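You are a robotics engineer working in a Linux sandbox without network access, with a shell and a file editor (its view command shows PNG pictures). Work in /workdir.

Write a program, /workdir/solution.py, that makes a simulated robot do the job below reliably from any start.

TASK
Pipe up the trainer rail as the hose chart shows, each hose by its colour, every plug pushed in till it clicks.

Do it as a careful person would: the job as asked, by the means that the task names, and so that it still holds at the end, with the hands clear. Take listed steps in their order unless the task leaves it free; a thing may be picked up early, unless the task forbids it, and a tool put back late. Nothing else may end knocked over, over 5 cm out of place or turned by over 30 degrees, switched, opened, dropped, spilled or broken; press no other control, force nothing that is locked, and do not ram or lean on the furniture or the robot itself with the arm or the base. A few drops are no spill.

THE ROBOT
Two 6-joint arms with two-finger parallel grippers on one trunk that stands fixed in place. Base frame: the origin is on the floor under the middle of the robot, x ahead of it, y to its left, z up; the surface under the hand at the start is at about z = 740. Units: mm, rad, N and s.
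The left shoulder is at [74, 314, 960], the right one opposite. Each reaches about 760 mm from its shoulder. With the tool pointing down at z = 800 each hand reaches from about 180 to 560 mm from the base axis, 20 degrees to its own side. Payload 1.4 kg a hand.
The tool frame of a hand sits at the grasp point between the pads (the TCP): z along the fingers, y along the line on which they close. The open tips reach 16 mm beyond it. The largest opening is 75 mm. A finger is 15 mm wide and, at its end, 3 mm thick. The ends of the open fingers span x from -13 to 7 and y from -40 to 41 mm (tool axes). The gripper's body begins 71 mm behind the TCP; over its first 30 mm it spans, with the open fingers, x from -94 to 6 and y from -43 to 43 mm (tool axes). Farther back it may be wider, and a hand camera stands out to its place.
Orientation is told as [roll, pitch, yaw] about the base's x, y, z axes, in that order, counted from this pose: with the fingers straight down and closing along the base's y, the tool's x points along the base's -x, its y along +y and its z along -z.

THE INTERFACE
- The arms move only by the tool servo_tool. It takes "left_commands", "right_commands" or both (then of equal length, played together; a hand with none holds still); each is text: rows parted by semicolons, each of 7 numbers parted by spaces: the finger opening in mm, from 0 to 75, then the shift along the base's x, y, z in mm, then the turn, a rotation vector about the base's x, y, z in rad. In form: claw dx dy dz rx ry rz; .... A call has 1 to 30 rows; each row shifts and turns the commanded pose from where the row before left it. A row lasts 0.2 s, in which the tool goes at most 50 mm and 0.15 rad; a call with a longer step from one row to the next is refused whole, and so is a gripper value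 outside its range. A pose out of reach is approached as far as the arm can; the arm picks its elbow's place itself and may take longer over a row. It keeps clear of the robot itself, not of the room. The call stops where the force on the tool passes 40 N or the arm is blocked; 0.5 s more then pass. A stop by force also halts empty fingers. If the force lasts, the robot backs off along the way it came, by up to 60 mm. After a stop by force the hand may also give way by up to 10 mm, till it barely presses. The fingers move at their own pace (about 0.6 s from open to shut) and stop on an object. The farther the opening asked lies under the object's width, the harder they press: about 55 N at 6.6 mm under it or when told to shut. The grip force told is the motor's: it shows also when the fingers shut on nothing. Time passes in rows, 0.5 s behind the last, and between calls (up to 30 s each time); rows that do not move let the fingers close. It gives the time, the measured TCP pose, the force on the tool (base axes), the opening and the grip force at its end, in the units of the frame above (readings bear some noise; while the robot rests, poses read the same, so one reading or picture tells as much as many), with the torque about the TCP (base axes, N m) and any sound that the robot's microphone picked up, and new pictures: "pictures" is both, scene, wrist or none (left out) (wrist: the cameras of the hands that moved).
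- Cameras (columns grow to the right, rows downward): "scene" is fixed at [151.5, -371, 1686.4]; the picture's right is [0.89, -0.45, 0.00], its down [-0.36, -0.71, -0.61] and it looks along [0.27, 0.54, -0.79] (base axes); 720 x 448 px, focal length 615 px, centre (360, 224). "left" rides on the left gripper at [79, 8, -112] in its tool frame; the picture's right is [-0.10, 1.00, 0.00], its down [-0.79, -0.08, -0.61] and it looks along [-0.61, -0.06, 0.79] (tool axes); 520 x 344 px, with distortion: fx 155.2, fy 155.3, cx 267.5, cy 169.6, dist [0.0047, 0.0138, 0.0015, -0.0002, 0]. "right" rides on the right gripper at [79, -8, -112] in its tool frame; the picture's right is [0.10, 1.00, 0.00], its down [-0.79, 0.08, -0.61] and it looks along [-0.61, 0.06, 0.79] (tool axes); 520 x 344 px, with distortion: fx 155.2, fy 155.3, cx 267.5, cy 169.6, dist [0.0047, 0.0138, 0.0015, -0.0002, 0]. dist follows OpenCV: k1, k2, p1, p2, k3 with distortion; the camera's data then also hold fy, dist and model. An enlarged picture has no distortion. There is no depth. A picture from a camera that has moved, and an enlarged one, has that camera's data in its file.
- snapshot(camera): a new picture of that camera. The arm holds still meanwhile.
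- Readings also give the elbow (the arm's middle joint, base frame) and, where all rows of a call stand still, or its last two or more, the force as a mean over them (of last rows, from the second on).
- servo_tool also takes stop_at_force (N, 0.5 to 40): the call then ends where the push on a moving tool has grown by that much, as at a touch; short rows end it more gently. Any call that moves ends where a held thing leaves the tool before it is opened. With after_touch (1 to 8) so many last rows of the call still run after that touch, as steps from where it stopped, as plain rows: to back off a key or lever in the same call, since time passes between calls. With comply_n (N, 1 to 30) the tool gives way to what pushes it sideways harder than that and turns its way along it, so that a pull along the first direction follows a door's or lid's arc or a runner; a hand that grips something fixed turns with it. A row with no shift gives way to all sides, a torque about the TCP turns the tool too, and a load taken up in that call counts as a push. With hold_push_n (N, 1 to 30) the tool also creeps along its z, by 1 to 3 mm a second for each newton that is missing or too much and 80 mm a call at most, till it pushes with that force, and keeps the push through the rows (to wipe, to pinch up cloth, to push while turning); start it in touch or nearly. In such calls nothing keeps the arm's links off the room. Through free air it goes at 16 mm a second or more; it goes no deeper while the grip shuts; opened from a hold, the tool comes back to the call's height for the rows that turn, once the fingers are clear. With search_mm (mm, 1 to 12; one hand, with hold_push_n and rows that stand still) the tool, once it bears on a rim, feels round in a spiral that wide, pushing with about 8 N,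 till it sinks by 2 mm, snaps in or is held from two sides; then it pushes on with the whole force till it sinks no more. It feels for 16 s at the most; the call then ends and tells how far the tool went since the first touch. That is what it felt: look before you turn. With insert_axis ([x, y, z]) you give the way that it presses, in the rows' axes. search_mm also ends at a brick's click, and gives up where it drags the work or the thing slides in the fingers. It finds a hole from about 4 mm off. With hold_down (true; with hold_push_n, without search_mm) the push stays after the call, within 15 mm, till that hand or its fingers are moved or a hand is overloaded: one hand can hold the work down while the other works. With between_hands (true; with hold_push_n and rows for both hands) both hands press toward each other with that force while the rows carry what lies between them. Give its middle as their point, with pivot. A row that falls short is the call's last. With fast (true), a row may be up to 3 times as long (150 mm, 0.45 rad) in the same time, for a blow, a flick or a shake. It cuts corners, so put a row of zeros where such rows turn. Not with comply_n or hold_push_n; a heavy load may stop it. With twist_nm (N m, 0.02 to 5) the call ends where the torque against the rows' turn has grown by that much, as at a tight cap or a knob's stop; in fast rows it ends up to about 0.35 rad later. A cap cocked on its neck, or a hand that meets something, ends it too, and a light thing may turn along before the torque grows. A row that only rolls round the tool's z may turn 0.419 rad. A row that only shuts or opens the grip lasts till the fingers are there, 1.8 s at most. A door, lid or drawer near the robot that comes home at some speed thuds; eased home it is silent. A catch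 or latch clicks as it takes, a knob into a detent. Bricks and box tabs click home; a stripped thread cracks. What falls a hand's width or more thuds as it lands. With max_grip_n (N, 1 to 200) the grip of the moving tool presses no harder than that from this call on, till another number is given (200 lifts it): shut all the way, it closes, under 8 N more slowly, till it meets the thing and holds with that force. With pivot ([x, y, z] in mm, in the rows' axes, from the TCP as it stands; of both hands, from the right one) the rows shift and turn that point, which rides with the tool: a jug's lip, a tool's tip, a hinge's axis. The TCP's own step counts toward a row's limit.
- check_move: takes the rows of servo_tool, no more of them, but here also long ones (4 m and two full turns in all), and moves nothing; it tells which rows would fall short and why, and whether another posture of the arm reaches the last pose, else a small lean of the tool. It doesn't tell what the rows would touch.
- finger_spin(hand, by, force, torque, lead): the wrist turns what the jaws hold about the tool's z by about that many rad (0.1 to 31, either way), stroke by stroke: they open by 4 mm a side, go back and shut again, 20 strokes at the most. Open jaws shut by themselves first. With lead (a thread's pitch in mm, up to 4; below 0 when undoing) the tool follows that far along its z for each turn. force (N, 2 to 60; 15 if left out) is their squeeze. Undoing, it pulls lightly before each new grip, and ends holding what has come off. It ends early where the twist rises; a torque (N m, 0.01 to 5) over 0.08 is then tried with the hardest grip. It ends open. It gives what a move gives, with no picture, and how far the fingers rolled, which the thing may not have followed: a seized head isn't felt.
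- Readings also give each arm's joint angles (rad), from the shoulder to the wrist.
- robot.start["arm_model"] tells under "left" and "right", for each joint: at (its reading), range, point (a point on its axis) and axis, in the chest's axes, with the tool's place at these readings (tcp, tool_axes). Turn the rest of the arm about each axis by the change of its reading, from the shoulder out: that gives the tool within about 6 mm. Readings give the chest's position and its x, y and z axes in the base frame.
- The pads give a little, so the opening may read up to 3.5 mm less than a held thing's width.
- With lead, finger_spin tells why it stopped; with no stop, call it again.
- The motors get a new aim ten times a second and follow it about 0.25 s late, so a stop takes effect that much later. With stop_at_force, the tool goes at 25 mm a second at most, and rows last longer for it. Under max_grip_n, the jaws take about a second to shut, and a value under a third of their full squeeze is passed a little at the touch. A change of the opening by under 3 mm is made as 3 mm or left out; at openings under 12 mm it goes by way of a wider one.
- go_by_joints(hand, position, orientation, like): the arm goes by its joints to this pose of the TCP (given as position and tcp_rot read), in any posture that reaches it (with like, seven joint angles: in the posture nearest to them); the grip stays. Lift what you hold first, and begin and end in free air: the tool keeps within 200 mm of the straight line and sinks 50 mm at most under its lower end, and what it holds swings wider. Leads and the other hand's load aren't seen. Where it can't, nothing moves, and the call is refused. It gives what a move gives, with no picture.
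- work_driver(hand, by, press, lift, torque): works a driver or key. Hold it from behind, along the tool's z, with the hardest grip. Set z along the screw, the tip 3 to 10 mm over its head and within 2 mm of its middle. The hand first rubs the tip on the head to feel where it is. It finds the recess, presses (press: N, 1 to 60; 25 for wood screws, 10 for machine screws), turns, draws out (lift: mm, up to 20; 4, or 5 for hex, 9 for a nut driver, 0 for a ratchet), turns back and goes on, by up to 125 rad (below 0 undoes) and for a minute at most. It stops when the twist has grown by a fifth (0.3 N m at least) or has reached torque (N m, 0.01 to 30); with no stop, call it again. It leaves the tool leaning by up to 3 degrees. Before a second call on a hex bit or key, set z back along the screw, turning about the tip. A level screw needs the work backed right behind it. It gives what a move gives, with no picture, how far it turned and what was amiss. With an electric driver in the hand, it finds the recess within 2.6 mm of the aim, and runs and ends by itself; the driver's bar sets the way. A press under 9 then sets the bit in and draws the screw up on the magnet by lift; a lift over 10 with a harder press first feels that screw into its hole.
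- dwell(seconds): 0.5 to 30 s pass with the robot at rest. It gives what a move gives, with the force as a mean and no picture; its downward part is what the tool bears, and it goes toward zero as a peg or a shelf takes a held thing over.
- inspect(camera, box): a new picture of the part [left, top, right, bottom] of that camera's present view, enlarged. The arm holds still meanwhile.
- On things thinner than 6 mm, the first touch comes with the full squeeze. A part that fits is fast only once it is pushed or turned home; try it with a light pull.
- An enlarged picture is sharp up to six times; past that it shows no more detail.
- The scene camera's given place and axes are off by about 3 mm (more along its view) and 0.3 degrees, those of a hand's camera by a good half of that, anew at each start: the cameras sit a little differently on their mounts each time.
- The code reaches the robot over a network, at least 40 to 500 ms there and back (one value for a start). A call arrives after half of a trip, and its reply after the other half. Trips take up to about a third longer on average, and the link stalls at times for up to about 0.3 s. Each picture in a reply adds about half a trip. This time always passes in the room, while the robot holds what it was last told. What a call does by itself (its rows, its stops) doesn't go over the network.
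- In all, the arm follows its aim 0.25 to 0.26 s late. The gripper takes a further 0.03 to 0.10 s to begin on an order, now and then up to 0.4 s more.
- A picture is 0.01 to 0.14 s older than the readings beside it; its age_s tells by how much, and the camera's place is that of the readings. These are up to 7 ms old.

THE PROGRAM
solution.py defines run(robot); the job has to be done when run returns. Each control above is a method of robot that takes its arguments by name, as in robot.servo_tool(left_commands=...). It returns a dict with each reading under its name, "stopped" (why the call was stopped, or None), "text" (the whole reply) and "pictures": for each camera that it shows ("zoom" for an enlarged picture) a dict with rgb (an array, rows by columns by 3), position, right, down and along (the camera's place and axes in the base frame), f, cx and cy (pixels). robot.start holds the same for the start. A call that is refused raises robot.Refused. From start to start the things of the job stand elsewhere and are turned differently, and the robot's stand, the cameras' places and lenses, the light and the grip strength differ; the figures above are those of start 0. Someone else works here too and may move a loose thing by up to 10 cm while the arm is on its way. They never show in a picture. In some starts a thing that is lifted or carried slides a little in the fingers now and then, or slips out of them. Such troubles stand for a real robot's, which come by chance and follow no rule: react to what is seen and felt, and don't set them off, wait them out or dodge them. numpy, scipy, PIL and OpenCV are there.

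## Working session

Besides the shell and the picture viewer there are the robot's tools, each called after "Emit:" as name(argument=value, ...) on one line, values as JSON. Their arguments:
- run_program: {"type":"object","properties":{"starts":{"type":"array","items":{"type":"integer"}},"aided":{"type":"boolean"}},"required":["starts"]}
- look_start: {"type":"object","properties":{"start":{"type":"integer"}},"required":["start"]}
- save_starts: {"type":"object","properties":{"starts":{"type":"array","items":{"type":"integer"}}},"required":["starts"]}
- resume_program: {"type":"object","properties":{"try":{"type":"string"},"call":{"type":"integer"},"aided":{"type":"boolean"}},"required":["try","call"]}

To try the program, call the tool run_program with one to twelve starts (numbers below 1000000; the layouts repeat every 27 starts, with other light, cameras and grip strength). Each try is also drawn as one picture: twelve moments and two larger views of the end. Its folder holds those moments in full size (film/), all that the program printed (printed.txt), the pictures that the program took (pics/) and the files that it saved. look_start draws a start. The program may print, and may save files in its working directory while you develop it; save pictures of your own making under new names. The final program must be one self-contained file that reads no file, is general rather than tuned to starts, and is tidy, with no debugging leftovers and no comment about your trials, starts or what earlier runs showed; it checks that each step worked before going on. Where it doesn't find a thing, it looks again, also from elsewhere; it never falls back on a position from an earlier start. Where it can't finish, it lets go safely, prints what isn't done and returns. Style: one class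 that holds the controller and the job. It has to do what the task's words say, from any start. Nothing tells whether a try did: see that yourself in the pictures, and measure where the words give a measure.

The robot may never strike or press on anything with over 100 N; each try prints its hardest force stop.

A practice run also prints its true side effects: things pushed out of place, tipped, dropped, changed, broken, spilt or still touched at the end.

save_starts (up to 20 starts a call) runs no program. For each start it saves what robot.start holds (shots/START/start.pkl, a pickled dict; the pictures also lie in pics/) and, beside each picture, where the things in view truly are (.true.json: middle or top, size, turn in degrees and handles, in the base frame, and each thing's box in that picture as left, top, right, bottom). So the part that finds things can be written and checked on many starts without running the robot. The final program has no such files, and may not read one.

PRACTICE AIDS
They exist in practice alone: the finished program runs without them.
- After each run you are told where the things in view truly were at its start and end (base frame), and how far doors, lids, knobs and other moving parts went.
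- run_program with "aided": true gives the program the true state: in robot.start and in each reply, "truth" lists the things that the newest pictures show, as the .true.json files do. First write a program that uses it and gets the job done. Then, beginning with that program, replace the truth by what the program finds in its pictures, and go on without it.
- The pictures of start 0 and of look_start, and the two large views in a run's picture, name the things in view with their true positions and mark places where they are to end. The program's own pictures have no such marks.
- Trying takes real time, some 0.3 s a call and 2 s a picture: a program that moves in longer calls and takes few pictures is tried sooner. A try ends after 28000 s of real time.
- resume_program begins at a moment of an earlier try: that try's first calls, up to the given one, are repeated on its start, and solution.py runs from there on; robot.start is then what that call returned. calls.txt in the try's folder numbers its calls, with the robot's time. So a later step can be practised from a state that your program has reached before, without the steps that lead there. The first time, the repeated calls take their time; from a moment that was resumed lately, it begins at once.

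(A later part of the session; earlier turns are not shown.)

```bash
cd /workdir; sed -n 800,1160p dev/sol.py
```

```text
    def strain(self, hand, port, pitch):
        """The cost of pushing a plug into a port with a nearly straight elbow."""
        angles, _, reached = self.solve(hand, grasp_pose(in_port(port, HOME), pitch))
        return 90 * max(0, 1.2 - angles[2]) if reached else 1000

    def range_of(self, hand):
        """Places along the rail at which this hand could fit a plug, beginning with the one before its shoulder."""
        own = apply(np.linalg.inv(self.rail()), self.shoulder(hand))[1]
        places = own - np.sign(self.shoulder(hand)[1]) * np.arange(300, 520, 15)
        return [own] + [y for y in places
                        if self.solve(hand, grasp_pose(shifted(in_port(0, HOME), Y * y), PITCHES[1]))[2]]

    def can_take(self, hand, *tools):
        return all(map(self.is_clear, tools)) and all(self.solve(hand, tool)[2] for tool in tools)

    # ------------------------------------------------------------ motion

    def servo(self, steps):
        """Play these rows; False if the arm was stopped or fell short."""
        hand = self.hand
        rows = "; ".join(" ".join("%.5f" % value for value in (self.claw, *step)) for step in steps)
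        self.reading = self.robot.servo_tool(**{hand + "_commands": rows})
        self.sounds += str(self.reading.get("heard", ""))
        arrived = not self.reading["stopped"] and "out of reach" not in self.reading["text"]
        for step in steps:
            self.aim[hand] = stepped(self.aim[hand], step)
        if not arrived:
            self.aim[hand] = self.read_tool(hand)
        play = self.share(hand)[PLAY]
        kept = 0.9 * np.exp(-np.abs(np.array(steps)[:, :3]).sum() / 60)
        self.errors[play] *= kept
        self.doubt[play] *= kept
        self.doubt[:, play] *= kept
        self.doubt[play, play] += (1 - kept ** 2) * ARM_SD[PLAY] ** 2
        return arrived

    def play(self, steps):
        return all(self.servo(steps[first:first + 30]) for first in range(0, len(steps), 30))

    def rows_through(self, aims, pace):
        """Rows of at most pace mm through these commanded poses."""
        steps = []
        for here, there in zip(aims, aims[1:]):
            whole = gap_between(here, there)
            count = 1 + int(max(np.linalg.norm(whole[:3]) / pace, np.linalg.norm(whole[3:]) / min(0.14, pace / 200)))
            steps += [whole / count] * count
        return steps

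    def aim_for(self, target):
        return shifted(self.solve(self.hand, target)[1], self.trim)

    def move(self, *targets, pace=40.0):
        """Take the tool through these true poses, ease in at the last and let the soft arm settle."""
        *steps, last = self.rows_through([self.aim[self.hand], *map(self.aim_for, targets)], pace)
        return self.play(steps + [share * last for share in (0.7, 0.3, 0, 0)])

    def arrive(self, target):
        """In free air: take the hand's resting pose for the commanded one where they differ, and make up the rest."""
        resting = self.read_tool(self.hand)
        if np.linalg.norm(gap_between(resting, self.aim[self.hand]) * [1, 1, 1, 120, 120, 120]) < 4:
            return True
        self.aim[self.hand] = resting
        return self.move(target)

    def travel(self, target):
        """Take the empty hand to a target, high over the hoses unless it is near. A stretched arm is drawn in first."""
        for _ in range(3):
            here, self.trim = self.tool(), np.zeros(3)
            far = np.linalg.norm(gap_between(here, target)[:3]) > 25
            low = [frame for frame in (here, target) if far and frame[2, 3] < SAFE_Z - 5]
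            if self.move(*[shifted(frame, Z * (SAFE_Z - frame[2, 3])) for frame in low], target) and self.arrive(target):
                return True
            if "out of reach" not in self.reading["text"]:
                break
            self.play([np.r_[20 * unit(self.shoulder(self.hand) - self.read_tool(self.hand)[:3, 3]), 0, 0, 0]] * 2)
        return False

    def grip(self, opening):
        self.claw = opening
        self.servo([np.zeros(6)])
        return self.reading[self.hand + "_finger_gap"]

    def in_base(self, x, y, z, yaw, pitch):
        """A pose given in the base frame for the left hand, mirrored for the right one."""
        side = 1 if self.hand == "left" else -1
        return np.linalg.inv(self.rail()) @ pose(hand_turn(yaw * side, pitch), (x, y * side, z))

    def park(self):
        self.claw = OPEN
        self.travel(self.in_base(300, 470, 960, 0.3, 0.3))

    def use(self, hand):
        if hand != self.hand:
            self.park()
            self.hand = hand

    # ------------------------------------------------------------ seeing

    def look(self, point, width):
        """An enlarged picture of the hand's camera round a point, with the camera's true pose."""
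        lens = self.lens[self.hand]
        size = np.array(lens["rgb"].shape[1::-1])
        wide = dict(pose=self.camera(self.read_tool(self.hand) @ self.mount[self.hand]), f=lens["f"],
                    centre=np.array([lens["cx"], lens["cy"]]))
        half = size * width / size[0] / 2
        middle = np.clip(project(wide, point), half, size - half)
        reply = self.robot.inspect(camera=self.hand, box=[int(round(v)) for v in (*(middle - half), *(middle + half))])
        self.sounds += str(reply.get("heard", ""))
        picture = reply["pictures"]["zoom"]
        rgb, read = np.asarray(picture["rgb"], np.float32), self.read_camera(picture)
        soft = cv2.GaussianBlur(rgb, (0, 0), 0.7)
        view = dict(rgb=rgb, soft=soft, grey=soft[..., :2].mean(2), read=read, pose=self.camera(read), f=picture["f"],
                    centre=np.array([picture["cx"], picture["cy"]]), hidden=np.zeros(rgb.shape[:2], np.float32), tints={})
        tool = self.tool()
        for side in (1, -1):
            paint_out(view, apply(tool, finger_points(self.reading[self.hand + "_finger_gap"], side)))
        for plug in [in_port(port, HOME) for port in self.filled] + ([tool @ self.held["frame"]] if self.held else []):
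            if depth(view, plug[:3, 3]) > 60:
                for corners, _ in PLUG_PARTS:
                    paint_out(view, apply(plug, corners * [1, 1.2, 1.2]))
        bare = table_colour(view)
        if bare is not None:
            self.table_colour[self.hand] = bare
        view["table"] = self.table_colour[self.hand]
        return view

    def slopes(self, frame_for):
        """How a frame that depends on the errors changes with each of them."""
        here, slopes = frame_for(self.errors), np.zeros((6, len(self.errors)))
        for k in (*range(4), *self.share(self.hand)):
            nudged = self.errors.copy()
            nudged[k] += 1e-4
            slopes[:, k] = gap_between(here, frame_for(nudged)) / 1e-4
        return slopes

    def update(self, slopes, miss, sd):
        """A Kalman step for readings that miss by that much and change with the errors by these slopes."""
        gain = self.doubt @ slopes.T @ np.linalg.inv(slopes @ self.doubt @ slopes.T + sd ** 2 * np.eye(len(miss)))
        self.errors, self.doubt = self.errors + gain @ miss, self.doubt - gain @ slopes @ self.doubt

    def trust_fingertips(self):
        """The arm's errors may turn the hand by degrees, but they shift its fingertips by millimetres only."""
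        self.update(self.slopes(lambda errors: self.rail(errors) @ self.tool(errors))[:3], np.zeros(3), 5)

    def trust_grip(self, view, plug):
        """A held plug lies midway between the fingers, which tells where the camera sits on the hand."""
        def in_tool(errors):
            return np.linalg.inv(self.tool(errors)) @ self.camera(view["read"], errors) @ np.linalg.inv(view["pose"]) @ plug

        self.update(self.slopes(in_tool)[1:2], -in_tool(self.errors)[1:2, 3], 0.5)

    def learn(self, read, seen, information):
        """Update the errors from a camera pose that the rail's picture gave (an iterated Kalman step)."""
        noise = np.linalg.inv(information + 1e-6 * np.eye(6)) + np.diag([0.15] * 3 + [0.0005] * 3) ** 2
        before = self.errors.copy()
        for _ in range(2):
            slopes = self.slopes(lambda errors: self.camera(read, errors))
            gain = self.doubt @ slopes.T @ np.linalg.inv(slopes @ self.doubt @ slopes.T + noise)
            self.errors = before + gain @ (gap_between(self.camera(read), seen) + slopes @ (self.errors - before))
        self.doubt = self.doubt - gain @ slopes @ self.doubt
        self.doubt = (self.doubt + self.doubt.T) / 2

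    def register(self, views, search=False):
        """Fit the camera to the rail in views taken from one place, and learn from it."""
        read, start = views[0]["read"], views[0]["pose"]
        slopes = self.slopes(lambda errors: self.camera(read, errors))
        spread = slopes @ self.doubt @ slopes.T + np.diag([0.5] * 3 + [0.002] * 3) ** 2

        def best_fit(guesses):
            fits = [fit_camera(views, guess, match_edges, spread, (3, 2, 1.2, 0.8, 0.8)) for guess in guesses]
            return max(fits, key=lambda fit: (np.abs(fit[2]) < 0.6).sum())

        seen, information, misses = best_fit([start] + (guess_camera(views, spread) if search else []))
        if search:
            # The row of ports alone looks the same from all round it.
            seen, information, misses = best_fit([about(Y * 0.04 * k, PORTS[0]) @ seen for k in (0, -1, 1, -2, 2, -3, 3)])
        expected = sum(edges_in_view(dict(view, pose=seen)).sum() for view in views)
        needed = max(100, 0.9 * len(misses), 0.55 * expected) if search else max(20, 0.7 * len(misses))
        found = (np.abs(misses) < 0.6).sum() > needed
        if found:
            self.learn(read, seen, information)
            for view in views:
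                view["pose"] = self.camera(view["read"])
        return found

    def calibrate(self):
        """Find the rail and learn this arm's errors by looking at it from several poses; start over if they disagree."""
        self.travel(self.in_base(*CALIBRATION[0]))
        self.trust_fingertips()
        before = self.errors, self.doubt
        for stands in (CALIBRATION, CALIBRATION[::-1]):
            self.errors, self.doubt = before[0].copy(), before[1].copy()
            found = 0
            for stand in stands:
                self.travel(self.in_base(*stand))
                middle = np.clip(self.tool()[1, 3], -500, -150)
                found += self.register([self.look([0, middle + aside, 50], 170) for aside in (-170, 170)], search=True)
                if found == 4:
                    return True
        return found >= 2

    def survey(self, viewpoint):
        """Look at each stretch of the table that may have changed, for plugs and for where hoses lie."""
        x, aside, z, pitch = viewpoint
        for station in STATIONS[::1 if self.hand == "left" else -1]:
            stand = pose(hand_turn(0, pitch), (x, station + aside, z))
            hands = [] if station in self.sightings else [hand for hand in HANDS if self.solve(hand, stand)[2]]
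            if not hands:
                continue
            self.use(self.hand if self.hand in hands else hands[0])
            self.claw = OPEN
            self.travel(stand)
            view = self.look([-140, station, 0], 260)
            self.register([view])
            self.sightings[station] = [plug for colour in COLOURS for plug in lying_plugs(view, colour)
                                       if abs(plug["frame"][1, 3] - station) < 110]
            strip = np.abs(MAP_Y[0, :, None] - STATIONS).argmin(1) == list(STATIONS).index(station)
            self.litter[:, strip] = hose_map(view, np.stack([MAP_X, MAP_Y, 0 * MAP_X + 4], -1)[:, strip])
        self.map_plugs()

    def map_plugs(self):
        """Enter the loose plugs' metal parts in the map, in the colour of their hose."""
        for index, colour in enumerate(COLOURS):
            for plug in self.loose_plugs(colour):
                along, aside, _ = apply(np.linalg.inv(plug["frame"]), np.stack([MAP_X, MAP_Y, 0 * MAP_X], -1)).transpose(2, 0, 1)
                inside = np.abs(aside) < np.interp(along, (-PLUG_TAIL, -12, 17, 18, PLUG_TIP), (4, 6, 7, 3.5, 3.5), 0, 0)
                self.litter[inside & (self.litter == BARE)] = index

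    def forget(self, *ys):
        """Drop what is known of the table between these places along the rail."""
        for station in STATIONS[(STATIONS > min(ys) - 115) & (STATIONS < max(ys) + 115)]:
            self.sightings.pop(station, None)

    def open_ports(self, colour):
        return [port for port, (_, _, wanted) in enumerate(CHART) if wanted == colour and port not in self.filled]

    def anchors(self, colour):
        """The places along the rail at which a hose is plugged in."""
        return [y for port, (_, y, wanted) in enumerate(CHART) if wanted == colour and port in self.filled]

    def loose_plugs(self, colour):
        """As many of the best sightings of a colour as it has ports to fill."""
        seen = [plug for found in self.sightings.values() for plug in found if plug["colour"] == colour]
        return apart(seen, lambda plug: (plug["score"], plug["frame"]))[:len(self.open_ports(colour))]

    def stretches(self, colour, starts, outward):
        """Short stretches of a hose, traced from a plug or out toward one that isn't seen.

        Each faces that plug and has its reach to it, and tells what lies on it and how much it would snag if lifted.
        """
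        path = trace(self.litter, colour, starts, HOSE_LENGTH if outward else 0.67 * HOSE_LENGTH)
        found = []
        for k, (x, y, way) in enumerate(path):
            frame = lying(x, y, way if outward else way + np.pi)
            labels = on_map(self.litter, apply(frame, np.mgrid[-4:5, -1:2, 0:1].reshape(3, -1).T))
            under = [other for other in COLOURS if other != colour and np.mean(labels == COLOURS.index(other)) > 0.4]
            found.append(dict(colour=colour, frame=frame, reach=HOSE_LENGTH - k * STEP if outward else k * STEP,
                              under=under[0] if under else None))
        return [dict(stretch, snag=self.snag(found, stretch["reach"])) for stretch in found]

    def snag(self, stretches, reach):
        """The cost of lifting a hose at this reach, for the hoses that lie on it just behind.

        A loose one slides off, and a fitted one does no harm to a plug whose port lies within its loop.
        """
        costs = [0]
        for stretch in stretches:
            if stretch["under"] and reach - 10 < stretch["reach"] < reach + 85:
                right, left = ZONES[stretch["under"]]
                within = reach < 0 and all(right < PORTS[port, 1] < left for port in self.open_ports(stretch["colour"]))
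                costs.append(10 if within or len(self.open_ports(stretch["under"])) == 2 else 70)
        return max(costs)

    def hose(self, colour):
        """What the survey shows of a hose: its loose plugs, its stretches, and its span along the rail."""
        plugs, stretches = self.loose_plugs(colour), []
        tails = [[(*apply(plug["frame"], -PLUG_TAIL * X)[:2], heading(plug["frame"]) + np.pi)] for plug in plugs]
        for plug, tail in zip(plugs, tails):
            own = self.stretches(colour, tail, False)
            plug["snag"] = self.snag(own, plug["reach"])
            stretches += own
        if len(plugs) < len(self.open_ports(colour)):
            cells = np.c_[MAP_X.ravel(), MAP_Y.ravel()][self.litter.ravel() == COLOURS.index(colour)][::15]
            starts = (sum(tails, []) or [(-30, y + aside, np.pi) for y in self.anchors(colour) for aside in range(-12, 13, 3)]
                      or [(x, y, way) for x, y in cells for way in np.arange(0, 6.2, 0.4)])
            if starts:
                stretches += [stretch for stretch in self.stretches(colour, starts, True) if stretch["reach"] < 215]
        ys = [part["frame"][1, 3] for part in plugs + stretches]
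        return dict(plugs=plugs, stretches=stretches, span=(round(min(ys)), round(max(ys))) if ys else None)

    def depth_in(self, port):
        """How deep a plug of the right colour sits in this port, seen from where the hand is; None if there is none."""
        views = [self.look(PORTS[port] - 15 * X, width) for width in (110, 260)]
        self.register(views)
        starts = [pose(position=-back * X) for back in (0, 4, 8, 12)]
        plug, share = refit_plug(views[0], CHART[port][2], in_port(port, HOME), (4, 0.3, 0.3, 0.4, 0.03, 0.03), starts)
        return plug[0, 3] + PLUG_TIP if share > 0.35 else None

    # ------------------------------------------------------------ choosing what to do

    def clutter(self, part, first, last, half=18):
        """The share of a strip along a plug or a stretch of hose that other things take up."""
        along, aside = np.mgrid[first:last, -half:half + 1]
        found = on_map(self.litter, apply(part["frame"], np.stack([along, aside, 0 * along], -1)))
        return np.mean((found >= 0) & ((found != COLOURS.index(part["colour"])) | (np.abs(aside) > 12)))

    def shadow(self, frame):
        """How much the fitted plugs and their hoses are in the way of a hand at this place."""
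        shadows = [shadow_of(port, frame[:3, 3]) for port in self.filled]
        for colour in COLOURS:
            if not self.open_ports(colour):
                distance = np.linalg.norm(loop_of(colour) - frame[:2, 3], axis=1).min()
                shadows.append(np.interp(distance, (18, 34), (1.2, 0)))
        return max(shadows, default=0)

    def grasps(self, part, places, ways, pitches):
        """Ways to take a plug or a stretch of hose, each with its cost."""
        frame = part["frame"]
        setbacks = [job for job in self.setbacks if job["part"]["colour"] == part["colour"]
                    and np.linalg.norm(gap_between(job["part"]["frame"], frame)[:3]) < 25]
        for along in places:
            # A loop of hose that stands up over a plug shows on the map as lying ahead of it.
            cost = (300 * self.clutter(part, along - 12, along + 10) + 55 * self.shadow(frame) + part["snag"]
                    + 60 * (part["reach"] < 0) * self.clutter(part, along + 10, along + 45) + 0.4 * abs(along))
            for backward, hand, pitch in itertools.product(ways, HANDS, pitches):
                side = apply(self.rail(), frame[:3, 3])[1] * (1 if hand == "left" else -1)
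                failures = sum(2 + (hand == job["hand"]) + (pitch == job["pitch"]) + (along == job["along"]) for job in setbacks)
                yield dict(part=part, hand=hand, pitch=pitch, along=along, backward=backward,
                           cost=cost + 20 * abs(pitch - pitches[0]) + 0.05 * max(0, 50 - side) + 5 * failures)

    @staticmethod
    def grasp_of(job, frame=None):
        return grasp_pose(job["part"]["frame"] if frame is None else frame, job["pitch"], job["along"], job["backward"])

    def can_hold(self, job, *frames):
        """Whether the job's hand can hold its part at these frames, and lift it from the first."""
        tools = [self.grasp_of(job, frame) for frame in frames]
        return self.can_take(job["hand"], *tools, shifted(tools[0], Z * (CARRY_Z - PLUG_RADIUS)))

    def fitting(self, plugs):
        """The cheapest way to take one of a hose's loose plugs straight to a port."""
        jobs = []
        for plug in plugs:
            place, ports = plug["frame"][:3, 3], self.open_ports(plug["colour"])
            twins = [other["frame"][:3, 3] for other in plugs if other is not plug]
            for port in ports:
                cost = sum(40 * shadow_of(port, twin) for twin in twins)
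                if len(ports) == 2:
                    # The left plug belongs in the left port, and the one that draws the hose out goes first.
                    on_left = all(place[1] > twin[1] for twin in twins)
                    low, high = sorted((place[1], PORTS[port, 1]))
                    cost += 50 * (on_left != (port == ports[0])) + 12 * (on_left != (PORTS[port, 1] > place[1]))
                    cost += 50 * any(low + 15 < twin[1] < high - 15 for twin in twins)
                for job in self.grasps(plug, (0, -4), (False,), PITCHES):
                    failures = sum(other.get("port") == port and other["hand"] == job["hand"] for other in self.setbacks)
                    strain = self.strain(job["hand"], port, job["pitch"])
                    jobs.append(dict(job, port=port, cost=job["cost"] + cost + strain + 8 * failures))
        return next((job for job in cheapest(jobs)
                     if self.can_hold(job, job["part"]["frame"], in_port(job["port"], HOME))), None)
```

```bash
cd /workdir; sed -n 1160,1510p dev/sol.py
```

```text
    def free_spot(self, job, goal):
        """Where the job's hand can lay its part so that the plug lies free, near goal and facing the rail."""
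        part, spots = job["part"], []
        to_part = pose(position=-X * (part["reach"] + PLUG_TAIL))
        slack, anchors = 0.8 * (HOSE_LENGTH - part["reach"]), self.anchors(part["colour"])
        yaws = [2.4, -2.4, 1.9, -1.9, 1.4, -1.4] if job["backward"] else [0, 0.6, -0.6, 1.2, -1.2]
        for x, y, yaw in itertools.product(range(-195, -60, 25), part["frame"][1, 3] + np.arange(-240, 241, 20), yaws):
            plug = lying(x, y, yaw)
            spot = plug @ to_part
            change = gap_between(part["frame"], spot)
            if (ROOM[0] + 40 < y < ROOM[1] - 40 and TABLE_EDGE < spot[0, 3] < -50
                    and np.linalg.norm(change * [1, 1, 0, 0, 0, 70]) > 45
                    and all(np.hypot(spot[0, 3] + 37, spot[1, 3] - anchor) < slack for anchor in anchors)):
                cost = (250 * self.clutter(dict(part, frame=plug), -45, 36, 26) + 12 * abs(yaw) + 0.1 * abs(x + 85)
                        + 55 * self.shadow(plug) + 0.06 * abs(y - goal) + 0.05 * abs(change[1]))
                spots.append(dict(spot=spot, cost=cost))
        return next((entry["spot"] for entry in cheapest(spots)[:300] if self.can_hold(job, entry["spot"])), None)

    def shifting(self, hose, goal):
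        """The cheapest way to draw one end of a hose to a better place, by its plug or by the hose behind it."""
        jobs = [job for plug in hose["plugs"] for job in self.grasps(plug, (0, -4, 13), (False, True), SHIFT_PITCHES)]
        jobs += [dict(job, cost=job["cost"] + 6 + 0.25 * stretch["reach"]) for stretch in hose["stretches"][2::3]
                 for job in self.grasps(stretch, (0,), (False, True), HOSE_PITCHES)]
        for job in cheapest(dict(job, cost=job["cost"] + EASY + 10 * job["backward"]) for job in jobs):
            spot = self.free_spot(job, goal) if self.can_hold(job, job["part"]["frame"]) else None
            if spot is not None:
                return dict(job, spot=spot)
        return None

    def flight(self, job, frame):
        """The legs on which the job's hand lifts its hose from this frame and lays it in its slot."""
        shoulder = apply(np.linalg.inv(self.rail()), self.shoulder(job["hand"]))
        return flight_path(self.grasp_of(job, frame), job["toward"], job["descent"] + Y * job["slot"], job["yaw"],
                           job["pitch"] * (job["part"]["reach"] < 0), shoulder)

    def lifting(self, hose, slot):
        """The cheapest way to lift a loose hose, and lay it in a slot: by its middle unless it is curled, or by a plug."""
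        jobs = []
        for part in hose["stretches"][::2] + hose["plugs"]:
            ends = [plug["frame"][:3, 3] - part["frame"][:3, 3] for plug in hose["plugs"] if plug is not part]
            off_middle, common = abs(part["reach"] - HOSE_LENGTH / 2), dict(slot=slot, toward=unit(sum(ends, X)))
            if part["reach"] < 0:
                jobs += [dict(job, **common, yaw=0, descent=DESCENT_BY_PLUG * (1, side, 1), cost=job["cost"] + 14)
                         for job in self.grasps(part, (0, -4), (False,), PITCHES) for side in (1, -1)]
            elif off_middle < 22 and all(np.linalg.norm(end) > 115 for end in ends):
                jobs += [dict(job, **common, yaw=yaw, descent=DESCENT_BY_MIDDLE * (1, 1, 1 + off_middle / 200),
                              cost=job["cost"] + 0.3 * off_middle + 15 * (np.pi / 2 - abs(yaw))
                              + 2 * abs(yaw - heading(self.grasp_of(job) @ pose(DOWN))))
                         for job in self.grasps(part, (0,), (False, True), HOSE_PITCHES[:1])
                         for yaw in (np.pi / 2, -np.pi / 2, 1.25, -1.25)]
        return next((job for job in cheapest(jobs) if self.can_hold(job, job["part"]["frame"])
                     and self.can_take(job["hand"], *sum(self.flight(job, job["part"]["frame"]), [])[::-1])), None)

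    def job_for(self, colour, hose, slot):
        """The job that fits a hose or lays it in a slot or, where that is hard, one that makes it easier."""
        job = self.fitting(hose["plugs"]) if slot is None else self.lifting(hose, slot)
        moves = 10 * sum(other["part"]["colour"] == colour for other in self.shifts)
        if job is None or job["cost"] > EASY + moves:
            goal = np.mean(PORTS[self.open_ports(colour), 1]) if slot is None else slot
            shift = self.shifting(hose, goal)
            if shift and (job is None or shift["cost"] + moves < job["cost"]):
                job = shift
        return job and dict(job, cost=job["cost"] + moves * ("port" not in job))

    def next_job(self, hoses, by_hose_alone):
        """Finish a hose that has one end in; else take the first step of the best order for the loose ones."""
        for colour, hose in hoses.items():
            if self.anchors(colour) and (hose["plugs"] or by_hose_alone):
                job = self.job_for(colour, hose, None)
                if job or not by_hose_alone:
                    return job
            elif self.anchors(colour):
                return None
        spans = {colour: hose["span"] for colour, hose in hoses.items() if hose["span"] and not self.anchors(colour)}
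        covers = {(stretch["under"], colour) for colour in spans for stretch in hoses[colour]["stretches"] if stretch["under"]}
        jobs, limits = {}, (min(self.range_of("left")), max(self.range_of("right")))
        while True:
            efforts = {step: job["cost"] if job else 1000 for step, job in jobs.items()}
            step = first_step(spans, covers, limits, efforts)
            if step is None or step in jobs:
                return jobs.get(step)
            jobs[step] = self.job_for(step[0], hoses[step[0]], step[1])

    # ------------------------------------------------------------ handling plugs and hoses

    def find_again(self, part, frame):
        """Where a plug or a stretch of hose lies, seen from close above; None if it isn't near this frame."""
        self.register([self.look(frame[:3, 3] + 30 * Z, 300)])
        view = self.look(frame[:3, 3], 130)
        if part["reach"] >= 0:
            return find_hose(view, part["colour"], frame)
        seen = [(np.linalg.norm(gap_between(frame, plug["frame"])[:3]), plug["frame"]) for plug in lying_plugs(view, part["colour"])]
        return min([entry for entry in seen if entry[0] < 40], key=lambda entry: entry[0], default=(0, None))[1]

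    def take(self, colour, frame):
        """Shut the fingers on what lies at this frame, which centres it between them. Gives their gap."""
        gap = self.grip(SHUT)
        between = np.linalg.inv(self.tool()) @ frame
        between[1, 3] = 0
        askew = np.arctan2(between[1, 0], abs(between[1, 1])) * np.sign(between[1, 1])
        self.held = dict(colour=colour, frame=between @ pose(turn(-Z * askew)), gap=gap)
        return gap

    def pick(self, job):
        """Look at the job's part from close by and take it. False if it isn't there or isn't in the fingers."""
        part = job["part"]
        frame, self.claw = part["frame"], AJAR
        for _ in range(3):
            found = self.find_again(part, frame) if self.travel(shifted(self.grasp_of(job, frame), Z * HOVER)) else None
            if found is None:
                return False
            change, frame = gap_between(frame, found), found
            if np.linalg.norm(change[:3]) < 10 and abs(change[5]) < 0.2:
                break
            if not self.can_hold(job, frame):
                return False
        by_hose = part["reach"] >= 0
        lowered = shifted(self.grasp_of(job, frame), -Z * (3 if by_hose else np.clip(frame[2, 3] - PLUG_RADIUS + 1, 1, 4)))
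        if not self.move(shifted(lowered, 22 * Z), lowered, pace=14):
            return False
        gap = self.take(part["colour"], frame)
        return 2.5 < gap < 7 if by_hose else (12.5 if "port" in job else 5) < gap < 16.5

    def holding(self, frame):
        """The tool's pose that puts the held part at this frame."""
        return frame @ np.linalg.inv(self.held["frame"])

    def held_at(self):
        return self.tool() @ self.held["frame"]

    def has_hold(self):
        return self.reading[self.hand + "_finger_gap"] > 0.5 * self.held["gap"]

    def follow(self, legs):
        """Take the held part along these legs of tool poses, and back again if it snags. True if it arrives."""
        passed, self.trim = [self.tool()], np.zeros(3)
        for leg in legs:
            free = self.move(*leg, pace=12 if leg is legs[-1] else 22)
            if not self.has_hold():
                return False
            if not free or np.linalg.norm(gap_between(self.aim[self.hand], self.read_tool(self.hand))[:3]) > SNAG:
                self.move(*passed[::-1], pace=22)
                return False
            passed += leg
        return True

    def carry(self, job, end):
        """Bring the held part low over the table to this frame, first drawing it out from under what lies on its plug."""
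        ahead = max(0, int(job["part"]["reach"]) + 20)
        covered = self.clutter(job["part"], job["along"] + 10, min(ahead, 60) + 34, 8) > 0.05
        legs = carry_path(self.held_at(), end, 40 * covered)
        return self.follow([[self.holding(frame) for frame in leg] for leg in legs])

    def let_go(self):
        self.grip(AJAR + 3)
        self.held, self.trim = None, np.zeros(3)
        tool = self.tool()
        self.move(shifted(tool, 25 * Z), shifted(tool, 50 * Z - 10 * X), pace=20)

    def watch(self, port):
        """Look at the held plug before its port. Gives its tip's place from the port's mouth, or None if it isn't seen."""
        views = [self.look(PORTS[port] - 15 * X, width) for width in (110, 330)]
        self.register(views)
        plug, share = find_held_plug(views[0], self.held["colour"], self.held_at())
        if share < 0.25 or not self.has_hold():
            return None
        tip = apply(plug, PLUG_TIP * X) - PORTS[port]
        if share > 0.5 and tip[0] < -10:
            self.trust_grip(views[0], plug)
        self.held["frame"] = np.linalg.inv(self.tool()) @ plug
        return tip

    def pressing(self, port, depth_in, forces, leans):
        """Commanded poses under which the soft arm pushes the plug, that deep in a port, with these forces and leans."""
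        angles, wanted, _ = self.solve(self.hand, self.holding(in_port(port, depth_in)))
        tool, axes, points = self.chain(self.hand, angles)
        to_read = np.linalg.inv(self.correction(self.hand, angles))
        torques = np.cross(axes, apply(to_read, PORTS[port] + X * depth_in) - points) @ to_read[:3, :3] / 1000
        rest, pivot = np.linalg.inv(tool) @ shifted(wanted, self.trim), apply(to_read, PORTS[port] + X * depth_in / 2)
        return [about(to_read[:3, :3] @ lean, pivot) @ self.chain(self.hand, angles + torques @ force / STIFFNESS)[0] @ rest
                for force, lean in zip(forces, leans)]

    def peck(self, port):
        """Bring the tip from just before the port onto it and press lightly, so that it enters if it meets the hole."""
        before = self.aim_for(self.holding(in_port(port, -4)))
        near = self.rows_through([self.aim[self.hand], before], 8) + [np.zeros(6)]
        onto = self.pressing(port, 7, np.outer((0, 3, 6, 9, 9, 6, 3, 0), X), np.zeros((8, 3)))
        self.play(near + self.rows_through([before, onto[0]], 4) + self.rows_through(onto, 40))

    def push(self, port, force, lift, sway):
        """Press the entered plug home and ease off again. The latch takes only a straight plug. True if it clicks."""
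        load = np.r_[np.linspace(0, 1, 9), [1] * (13 if sway else 3), np.linspace(1, 0, 8)[1:]]
        phase = (np.arange(len(load)) - 8) * np.pi / 7
        leans = load[:, None] * (NOSE_DOWN * Y + sway * (np.outer(np.cos(phase), Y) + np.outer(np.sin(phase), Z)))
        aims = self.pressing(port, 12, np.outer(load, (force, 0, lift)), leans)
        heard = len(self.sounds)
        self.play(self.rows_through([self.aim[self.hand], *aims], 40))
        return "snap" in self.sounds[heard:]

    def grip_serves(self, port):
        """Whether the plug sits in the fingers so that it can be pushed home."""
        along, _, up = apply(np.linalg.inv(self.held["frame"]), (-1, 0, 11))
        return -10 < along < 4.5 and abs(up) < 4.5 and self.solve(self.hand, self.holding(in_port(port, HOME)))[2]

    def seat(self, port):
        """Feel the held plug into a port and push it till it clicks."""
        pushes, offsets = list(PUSHES), list(PECKS)
        tip = self.watch(port)
        if tip is not None and tip[0] < -6 and self.grip_serves(port):
            near = self.holding(in_port(port, -6))
            tip = self.watch(port) if self.move(near, pace=10) and self.arrive(near) else None
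        while tip is not None and pushes and offsets and self.grip_serves(port):
            off_middle = np.hypot(*tip[1:])
            if off_middle < 2.5 and tip[0] > 1.5 + off_middle:
                if self.push(port, *pushes.pop(0)):
                    return True
            else:
                self.trim[1:] = np.clip(self.trim[1:] - 0.7 * np.clip(tip[1:] - offsets.pop(0), -3, 3), -12, 12)
                self.peck(port)
            tip = self.watch(port)
        return False

    def put_back(self, job):
        """Draw the held plug away from its port and lay it on the table."""
        frame = self.held_at()
        if frame[2, 3] > 25:
            self.move(self.holding(shifted(frame, X * min(0, -PLUG_TIP - 25 - frame[0, 3]))), pace=10)
            job = dict(job, part=dict(job["part"], frame=self.held_at()))
            spot = self.free_spot(job, frame[1, 3])
            self.carry(job, lying(-100, frame[1, 3], 0) if spot is None else spot)

    def fit(self, job):
        """Take the held plug to its port and seat it. True once it is seen to sit there."""
        port = job["port"]
        arrived = self.carry(job, in_port(port, -16))
        in_place = arrived and (self.seat(port) or not self.has_hold())
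        if self.has_hold() and not in_place:
            self.put_back(job)
        self.let_go()
        return in_place and self.confirm(port)

    def confirm(self, port):
        """Check from above that a port's plug is home; if it stands out, take it again and push."""
        self.filled.discard(port)
        for pitch in PITCHES[:3] + PITCHES[:1]:
            self.use(min(HANDS, key=lambda hand: self.strain(hand, port, pitch) + 15 * (hand != self.hand)))
            self.claw = AJAR + 3
            self.travel(shifted(grasp_pose(in_port(port, HOME), pitch), 50 * Z - 10 * X))
            depth_in = self.depth_in(port)
            if depth_in is not None and depth_in < TIGHT:
                depth_in = self.depth_in(port)
            if depth_in is None:
                continue
            if depth_in > TIGHT or depth_in > LATCHED and port in self.pressed_again:
                self.filled.add(port)
                return True
            self.press_again(port, depth_in, pitch)
        return False

    def press_again(self, port, depth_in, pitch):
        """Take a plug that stands out of its port and push it home."""
        grasp = grasp_pose(in_port(port, depth_in), pitch)
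        if self.move(shifted(grasp, 22 * Z), grasp, pace=14) and self.take(CHART[port][2], in_port(port, depth_in)) > 12:
            if depth_in > LATCHED:
                self.push(port, *PUSHES[1])
                self.pressed_again.add(port)
            else:
                self.seat(port)
        self.let_go()

    def lay(self, job):
        """Take the held hose to its slot or the held part to its spot, and let go of it. True if it got there."""
        self.shifts.append(job)
        arrived = self.follow(self.flight(job, self.held_at())) if "slot" in job else self.carry(job, job["spot"])
        self.let_go()
        return arrived

    def do(self, job, hose):
        """Carry out one job and forget the stretch of table that it may have changed."""
        self.use(job["hand"])
        if not self.pick(job):
            self.let_go()
            done, goals = False, []
        elif "port" in job:
            done, goals = self.fit(job), [PORTS[job["port"], 1]]
        elif "slot" in job:
            done, goals = self.lay(job), [job["slot"] - LAID_WIDTH / 2, job["slot"] + LAID_WIDTH / 2]
        else:
            done, goals = self.lay(job), [job["spot"][1, 3]]
        if not done:
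            self.setbacks.append(job)
        if done and "slot" in job:
            self.forget(*hose["span"])
            self.forget(*goals)
        else:
            self.forget(*hose["span"], *goals)

    # ------------------------------------------------------------ the job

    def review(self, ports):
        """Look at these ports again, along the rail, starting from the side of the working hand."""
        for port in sorted(ports, reverse=self.hand == "right"):
            if not self.confirm(port):
                self.forget(*ZONES[CHART[port][2]])

    def pipe_up(self):
        in_vain = 0
        for _ in range(MAX_JOBS):
            if len(self.filled) == len(PORTS):
                self.review(self.filled)
            if len(self.filled) == len(PORTS) or in_vain > 2 * len(VIEWPOINTS):
                return
            self.survey(VIEWPOINTS[in_vain % len(VIEWPOINTS)])
            hoses = {colour: self.hose(colour) for colour in COLOURS if self.open_ports(colour)}
            job = self.next_job(hoses, by_hose_alone=self.searched)
            self.searched = job is None
            if job:
                self.do(job, hoses[job["part"]["colour"]])
            else:
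                in_vain += 1
                self.review(port for colour, hose in hoses.items() for port in self.open_ports(colour)
                            if len(hose["plugs"]) < len(self.open_ports(colour)))
                self.sightings.clear()

    def get_ready(self):
        """Calibrate both arms on the rail. False if it can't be found."""
        self.park()
        for hand in HANDS[::-1]:
            self.use(hand)
            if not self.calibrate():
                print("The %s hand's camera did not find the rail." % hand)
                return False
        return True

    def run(self):
        try:
            if self.get_ready():
                self.pipe_up()
        except self.robot.Refused as refusal:
            print("The robot refused a call:", refusal)
            self.let_go()
        self.park()
        for port, (name, _, colour) in enumerate(CHART):
            if port not in self.filled:
                print("Not done: the %s hose is not in %s." % (colour, name))


def run(robot):
    HoseFitter(robot).run()
```

```bash
cd /workdir; cat dev/tail.py; cat dev/mk.sh; cat dev/vw.py | head -80; grep -n "JOB\|pick\|FAILED" runs/035_start98/log.txt | head -80
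```

```text
import pickle, time, copy, os, traceback
np.set_printoptions(suppress=True, linewidth=200)
R1 = lambda a, n=1: np.round(a, n).tolist()
def place(F): return '(%.0f %.0f %.0f a%.0f)' % (*F[:3, 3], np.degrees(heading(F)))
_refit, _fitcam = refit_plug, fit_camera
LAST = {}
def refit_plug(*a, **k):
    r = _refit(*a, **k); LAST['fit'] = r; return r
_held = find_held_plug
def find_held_plug(*a):
    r = _held(*a); LAST['fit'] = r; return r
def fit_camera(*a, **k):
    r = _fitcam(*a, **k); LAST.setdefault('all', []).append(r[2]); return r
class Counter:
    def __init__(s, robot): s.r = robot; s.n = 0; s.start = robot.start; s.Refused = robot.Refused
    def __getattr__(s, k):
        f = getattr(s.r, k)
        def g(**kw):
            s.n += 1; return f(**kw)
        return g
class Dev(HoseFitter):
    SKIP = ('robot', 'views', 'states', 'lens', 'arms', 'reading', 'logf', 'tag')
    def __init__(self, robot, resume=None):
        robot = Counter(robot); self.views = []; self.states = []; self.logf = open('log.txt', 'w'); self.tag = ''
        if resume:
            D = pickle.load(open('/workdir/runs/%s/views.pkl' % resume, 'rb'))
            st = min(D['states'], key=lambda s: abs(s['reading']['clock'] - robot.start['clock']))
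            self.__dict__.update(D['fixed']); self.__dict__.update(st); self.robot = robot; robot.n = st['calls']
        else: super().__init__(robot)
    def note(self, *w, loud=False):
        line = ' '.join(map(str, ('[%d %.0fs]' % (self.robot.n, self.reading['clock']),) + w))
        print(line, file=self.logf, flush=True)
        if loud: print(line)
    def save(self):
        st = copy.deepcopy({k: v for k, v in self.__dict__.items() if k not in self.SKIP}); st['litter'] = st['litter'].astype(np.int8)
        st['reading'] = {k: v for k, v in self.reading.items() if k not in ('pictures', 'arm_model')}; st['calls'] = self.robot.n
        self.states.append(st)
    def dump(self):
        pickle.dump(dict(states=self.states, fixed=dict(lens=self.lens, arms=self.arms), views=self.views), open('views.pkl', 'wb'))
    def servo(self, steps):
        ok = super().servo(steps); r = self.reading
        lag = gap_between(self.aim[self.hand], self.read_tool(self.hand))[:3]
        if not ok or r.get('heard') or np.linalg.norm(lag) > 9:
            extra = [l[:170] for l in r['text'].split('\n') if not l.startswith(('left_', 'right_', 'chest', 'clock', 'left joints', 'right joints', 'stops so far'))]
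            self.note('  servo', self.tag, 'lag', R1(lag, 0), 'F', r[self.hand + '_wrist_force'], extra)
        return ok
    def look(self, point, width):
        v = super().look(point, width)
        self.last = len(self.views)
        self.views.append(dict(call=self.robot.n, tag=self.tag, hand=self.hand, tool=self.tool(), gap=self.reading[self.hand + '_finger_gap'], filled=set(self.filled), held=copy.deepcopy(self.held),
                               png=cv2.imencode('.png', v['rgb'].astype(np.uint8))[1], **{k: v[k] for k in ('pose', 'f', 'centre', 'table', 'read')}))
        return v
    def register(self, views, search=False):
        a = views[0]['pose']; LAST['all'] = []; ok = super().register(views, search); m = max(LAST['all'], key=lambda m: (np.abs(m) < .6).sum()); d = gap_between(a, views[0]['pose'])
        for k, v in enumerate(views): self.views[k - len(views)]['pose'] = v['pose']
        self.reg = 'reg%s %d/%d d%.1f' % ('' if ok else ' FAIL', (np.abs(m) < .6).sum(), len(m), np.linalg.norm(d[:3]))
        if search: self.note(self.hand, self.reg)
        return ok
    def survey(self, viewpoint):
        self.save(); self.note('--- state', len(self.states) - 1); self.tag = 'survey'; super().survey(viewpoint)
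    def next_job(self, hoses, by_hose_alone):
        t = time.process_time(); job = super().next_job(hoses, by_hose_alone); self.save()
        self.note('plugs', ' '.join('%s%s%s%s' % (c[:3], list(h['span'] or ()), ''.join(place(p['frame']) for p in h['plugs']), ''.join({'<' + s['under'][:3] for s in h['stretches'] if s['under']})) for c, h in hoses.items()), 'missing', 10 - len(self.filled) - sum(len(h['plugs']) for h in hoses.values()))
        if job: self.note('JOB', job['part']['colour'], place(job['part']['frame']), job['hand'], 'P', job['pitch'], 'along', job['along'] if job['part']['reach'] < 0 else 'r%d' % job['part']['reach'], 'back' * job['backward'], '->', job['port'] if 'port' in job else 'slot %d yaw %.1f' % (job['slot'], job['yaw']) if 'slot' in job else place(job['spot']), 'cost %.0f' % job['cost'], 'cpu %.1f' % (time.process_time() - t))
        else: self.note('NO JOB')
        return job
    def pick(self, job):
        self.tag = 'pick'; ok = super().pick(job)
        self.note('  pick', ok, self.reg, 'gap', self.reading[self.hand + '_finger_gap'], 'tool', place(self.tool()), 'pad', self.held and R1(apply(np.linalg.inv(self.held['frame']), (-1, 0, 11))))
        return ok
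    def follow(self, *a):
        self.tag = 'carry'; ok = super().follow(*a)
        if not ok: self.note('  carry FAILED gap', self.reading[self.hand + '_finger_gap'])
        return ok
    def watch(self, port):
        self.tag = 'watch'; tip = super().watch(port); G = self.held['frame']; self.views[-2]['plug'] = LAST['fit'][0]
        self.note('  watch', None if tip is None else R1(tip), 'share %.2f' % LAST['fit'][1], self.reg, 'pad', R1(apply(np.linalg.inv(G), (-1, 0, 11))), 'P %.2f' % np.arctan2(G[2, 0], -G[0, 0]), 'trim', R1(self.trim))
        return tip
    def peck(self, port): self.tag = 'peck'; super().peck(port)
    def push(self, port, *a):
        self.tag = 'push'; ok = super().push(port, *a); self.note('  push', a, ok, 'tip', R1(apply(self.tool() @ self.held['frame'], PLUG_TIP * X) - PORTS[port])); return ok
    def depth_in(self, port):
        self.tag = 'depth'; d = super().depth_in(port); self.views[-2]['plug'] = LAST['fit'][0]; self.note('  depth', port, d and round(d, 1), 'share %.2f' % LAST['fit'][1], self.reg); return d
    def do(self, job, plugs):
        n = len(self.setbacks); super().do(job, plugs)
        if len(self.setbacks) > n: self.note('  SETBACK')
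def run(robot):
    s = Dev(robot, RESUME)
    try:
        if RESUME: s.pipe_up(); s.park()
        else: s.run()
    except Exception: print(traceback.format_exc()[-1500:])
    finally:
        s.note('filled', len(s.filled), 'setbacks', len(s.setbacks), 'shifts', len(s.shifts), 'sounds', s.sounds, 'cpu %.0f' % time.process_time(), loud=True); s.dump()
#!/bin/bash
cd /workdir; { cat dev/sol.py dev/tail.py; if [ -n "$1" ]; then echo "RESUME='$1'"; else echo "RESUME=None"; fi; [ -n "$2" ] && echo "$2"; } > solution.py; python3 -m py_compile solution.py
"""vw.py RUN map [states] | RUN calls a b c"""
import pickle,sys,glob
from sol import *
def loadv(v):
    v=dict(v); rgb=cv2.imdecode(v['png'],1).astype(np.float32); v['rgb']=rgb; v['soft']=cv2.GaussianBlur(rgb,(0,0),.7); v['tints']={}; v['hidden']=np.zeros(rgb.shape[:2],np.float32)
    v['grey']=v['soft'][...,:2].mean(2)
    for sd in (1,-1): paint_out(v,apply(v['tool'],finger_points(v['gap'],sd)))
    for plug in [in_port(p,HOME) for p in v['filled']]+([v['tool']@v['held']['frame']] if v['held'] else []):
        if depth(v,plug[:3,3])>60:
            for c,_ in PLUG_PARTS: paint_out(v,apply(plug,c*[1,1.2,1.2]))
    return v
def load(run):
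    return pickle.load(open(glob.glob('/workdir/runs/%s*/views.pkl'%run)[0],'rb'))
def mosaic(D,call,sc=1.6):
    V={}
    for v in D['views']:
        if v['tag']=='survey' and v['call']<=call: V[np.abs(STATIONS-v['pose'][1,3]).argmin()]=v
    xs,ys=np.mgrid[50:-290:-sc,270:-890:-sc]; P=np.stack([xs,ys,0*xs+5],-1); out=np.zeros(xs.shape+(3,),np.uint8); k=np.abs(ys[0][:,None]-STATIONS).argmin(1)
    for i,v in V.items():
        v=dict(v,rgb=cv2.imdecode(v['png'],1))
        if (k==i).any(): out[:,k==i]=sample(v['rgb'],project(v,P[:,k==i]))
    return np.ascontiguousarray(out)
def grid(ims,cols):
    ims=ims+[0*ims[0]]*(-len(ims)%cols); return np.vstack([np.hstack(ims[k:k+cols]) for k in range(0,len(ims),cols)])
def shot(v):
    v=loadv(v); im=np.ascontiguousarray(v['rgb'].astype(np.uint8))
    if 'plug' in v:
        pts,_=body_border(v,v['plug'])
        for p in project(v,apply(v['plug'],np.vstack([pts,[[32,0,0]]]))): cv2.circle(im,tuple(int(round(a-.5)) for a in p),0,(255,0,255),-1)
    im=np.ascontiguousarray(im[::-1,::-1]); cv2.putText(im,'%d %s'%(v['call'],v['tag']),(3,14),0,.5,(255,255,255)); return cv2.resize(im,(520,346))
if __name__=='__main__':
    D=load(sys.argv[1])
    if sys.argv[2]=='map':
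        ks=list(map(int,sys.argv[3:])) or range(0,len(D['states'])-1,2); ims=[]
        for k in ks:
            st=D['states'][k+1]; im=mosaic(D,st['calls']); cv2.putText(im,'state %d call %d'%(k,st['calls']),(3,14),0,.5,(255,255,255)); ims.append(im)
        out=grid(ims,2)
    else:
        cs=list(map(int,sys.argv[3:]))
        out=grid([shot(min(D['views'],key=lambda v:abs(v['call']-c))) for c in cs],min(3,len(cs)))
    cv2.imwrite('/workdir/dev/m.png',out[...,::-1])
11:[46 76s] JOB green (-220 -657 8 a67) right P 0.15 along r160  -> slot -620 yaw 1.6 cost 2 cpu 0.3
12:[51 87s]   pick True reg 35/35 d0.1 gap 4.1 tool (-222 -661 18 a-106) pad [-1.6, 0.0, -0.7]
15:[64 116s] JOB black (-94 -327 7 a-25) right P 0.5 along 0  -> slot -780 yaw 0.0 cost 17 cpu 0.3
16:[69 126s]   pick True reg 175/181 d1.0 gap 14.0 tool (-98 -324 20 a154) pad [1.9, -0.1, 2.4]
19:[84 164s] JOB blue (-177 74 8 a75) left P 0.15 along r160  -> slot 0 yaw 1.2 cost 6 cpu 0.5
20:[90 179s]   pick True reg FAIL 0/0 d0.0 gap 4.3 tool (-181 74 19 a-105) pad [1.0, -0.0, 0.6]
23:[103 208s] JOB red (-74 -404 6 a17) right P 0.5 along 0  -> slot -330 yaw 0.0 cost 14 cpu 0.2
24:[107 217s]   pick False reg 285/293 d1.1 gap 27.0 tool (-80 -405 63 a-163) pad None
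28:[113 228s] JOB red (-40 -514 7 a17) right P 0.5 along 0  -> slot -330 yaw 0.0 cost 14 cpu 0.2
29:[119 239s]   pick True reg 175/182 d0.5 gap 14.3 tool (-47 -515 17 a-162) pad [1.1, 0.0, -0.5]
32:[133 272s] JOB red (-105 -284 5 a33) left P 0.5 along 0  -> slot 140 yaw 0.0 cost 24 cpu 0.2
33:[139 288s]   pick True reg 149/183 d1.4 gap 14.6 tool (-111 -285 19 a-149) pad [1.9, 0.1, 1.1]
36:[156 327s] JOB yellow (-144 -237 7 a-26) left P 0.72 along 0  -> 6 cost 5 cpu 0.5
37:[161 338s]   pick True reg 211/214 d1.2 gap 14.0 tool (-151 -235 18 a154) pad [2.4, -0.0, 0.4]
46:[191 395s] JOB yellow (-100 -193 6 a57) left P 0.5 along 0  -> 3 cost 0 cpu 0.1
47:[197 407s]   pick True reg 97/119 d1.9 gap 14.3 tool (-108 -196 18 a-126) pad [0.7, -0.0, -0.8]
56:[222 447s] JOB blue (-101 -53 7 a9) left P 0.5 along 0  -> 4 cost 0 cpu 0.5
57:[228 460s]   pick True reg 77/88 d0.5 gap 14.3 tool (-109 -51 18 a-172) pad [-0.8, -0.0, -0.3]
66:[255 505s] JOB blue (-108 -71 5 a56) left P 0.5 along 0  -> 2 cost 0 cpu 0.1
67:[261 516s]   pick True reg 81/84 d1.5 gap 14.3 tool (-117 -74 18 a-124) pad [0.9, 0.0, -0.9]
76:[286 557s] JOB red (-106 193 8 a17) left P 0.5 along 0  -> 1 cost 0 cpu 0.6
77:[292 570s]   pick True reg FAIL 10/13 d0.0 gap 15.1 tool (-112 193 18 a-163) pad [2.2, -0.1, -0.9]
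88:[321 619s] JOB red (-103 47 6 a69) left P 0.5 along 0  -> 0 cost 0 cpu 0.1
89:[325 626s]   pick False reg 49/52 d1.4 gap 27.0 tool (-106 41 59 a-111) pad None
93:[332 640s] JOB red (-103 47 5 a70) left P 0.62 along -4  -> 0 cost 27 cpu 0.1
94:[338 652s]   pick True reg 49/55 d1.0 gap 14.0 tool (-111 40 17 a-110) pad [-3.3, 0.0, 0.3]
105:[363 696s] JOB green (-88 -598 7 a-27) right P 0.62 along 0  -> 5 cost 2 cpu 0.5
106:[369 709s]   pick True reg 88/90 d0.7 gap 14.0 tool (-91 -596 17 a153) pad [3.1, -0.0, 0.8]
115:[398 758s] JOB green (-125 -544 8 a-65) right P 0.5 along 0  -> 8 cost 0 cpu 0.1
116:[403 768s]   pick True reg 43/43 d0.2 gap 14.3 tool (-131 -539 18 a117) pad [-0.8, -0.0, -0.6]
125:[426 805s] JOB black (-96 -732 7 a2) right P 0.5 along 0  -> 7 cost 0 cpu 0.5
126:[431 816s]   pick True reg 34/37 d0.5 gap 14.3 tool (-101 -732 18 a-178) pad [1.7, -0.0, 0.1]
135:[458 862s] JOB black (-126 -661 6 a-64) right P 0.5 along 0  -> 9 cost 0 cpu 0.1
136:[463 871s]   pick True reg 43/43 d0.2 gap 14.3 tool (-132 -656 17 a117) pad [-1.5, 0.0, -0.4]
```

View /workdir/start0/pics/000_scene.png

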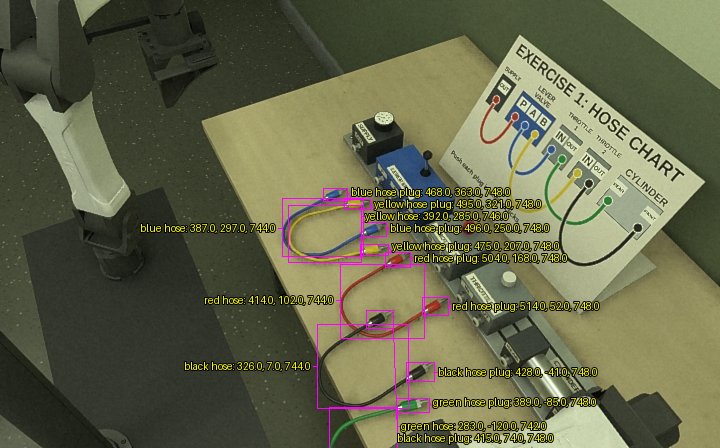

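```bash
cd /workdir/dev; sed -n 20,27p ../runs/035_start98/log.txt; sed -n 86,92p ../runs/035_start98/log.txt; python3 vw.py 035_start98 calls 105 106 118 323 324 337
```

```text
[90 179s]   pick True reg FAIL 0/0 d0.0 gap 4.3 tool (-181 74 19 a-105) pad [1.0, -0.0, 0.6]
[97 197s] --- state 6
[103 208s] plugs red[-521, -392](-74 -404 6 a17)(-40 -514 7 a17) blu[-61, 52](-101 -53 7 a9)(-73 39 6 a-10) yel[-238, -91](-145 -238 7 a-27)(-92 -135 7 a-27) gre[-688, -567](-88 -598 7 a-27)(-100 -688 8 a-3) bla[-855, -732](-96 -732 7 a2)(-96 -850 7 a5) missing 0
[103 208s] JOB red (-74 -404 6 a17) right P 0.5 along 0  -> slot -330 yaw 0.0 cost 14 cpu 0.2
[107 217s]   pick False reg 285/293 d1.1 gap 27.0 tool (-80 -405 63 a-163) pad None
[109 222s]   SETBACK
[109 222s] --- state 8
[113 228s] plugs red[-521, -397](-75 -404 7 a17)(-40 -514 7 a17) blu[-61, 52](-101 -53 7 a9)(-73 39 6 a-10) yel[-238, -91](-145 -238 7 a-27)(-92 -135 7 a-27) gre[-688, -567](-100 -688 8 a-3)(-88 -599 7 a-27) bla[-855, -732](-96 -732 7 a2)(-96 -850 7 a5) missing 0
[314 606s] --- state 22
[321 619s] plugs red[-97, 47](-103 47 6 a69) gre[-688, -567](-88 -598 7 a-27)(-100 -688 8 a-3) bla[-855, -732](-96 -732 7 a2)(-96 -850 7 a5) missing 0
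[321 619s] JOB red (-103 47 6 a69) left P 0.5 along 0  -> 0 cost 0 cpu 0.1
[325 626s]   pick False reg 49/52 d1.4 gap 27.0 tool (-106 41 59 a-111) pad None
[327 631s]   SETBACK
[327 631s] --- state 24
[332 640s] plugs red[-97, 47](-103 47 5 a70) gre[-688, -567](-88 -598 7 a-27)(-100 -688 8 a-3) bla[-855, -732](-96 -732 7 a2)(-96 -850 7 a5) missing 0
```

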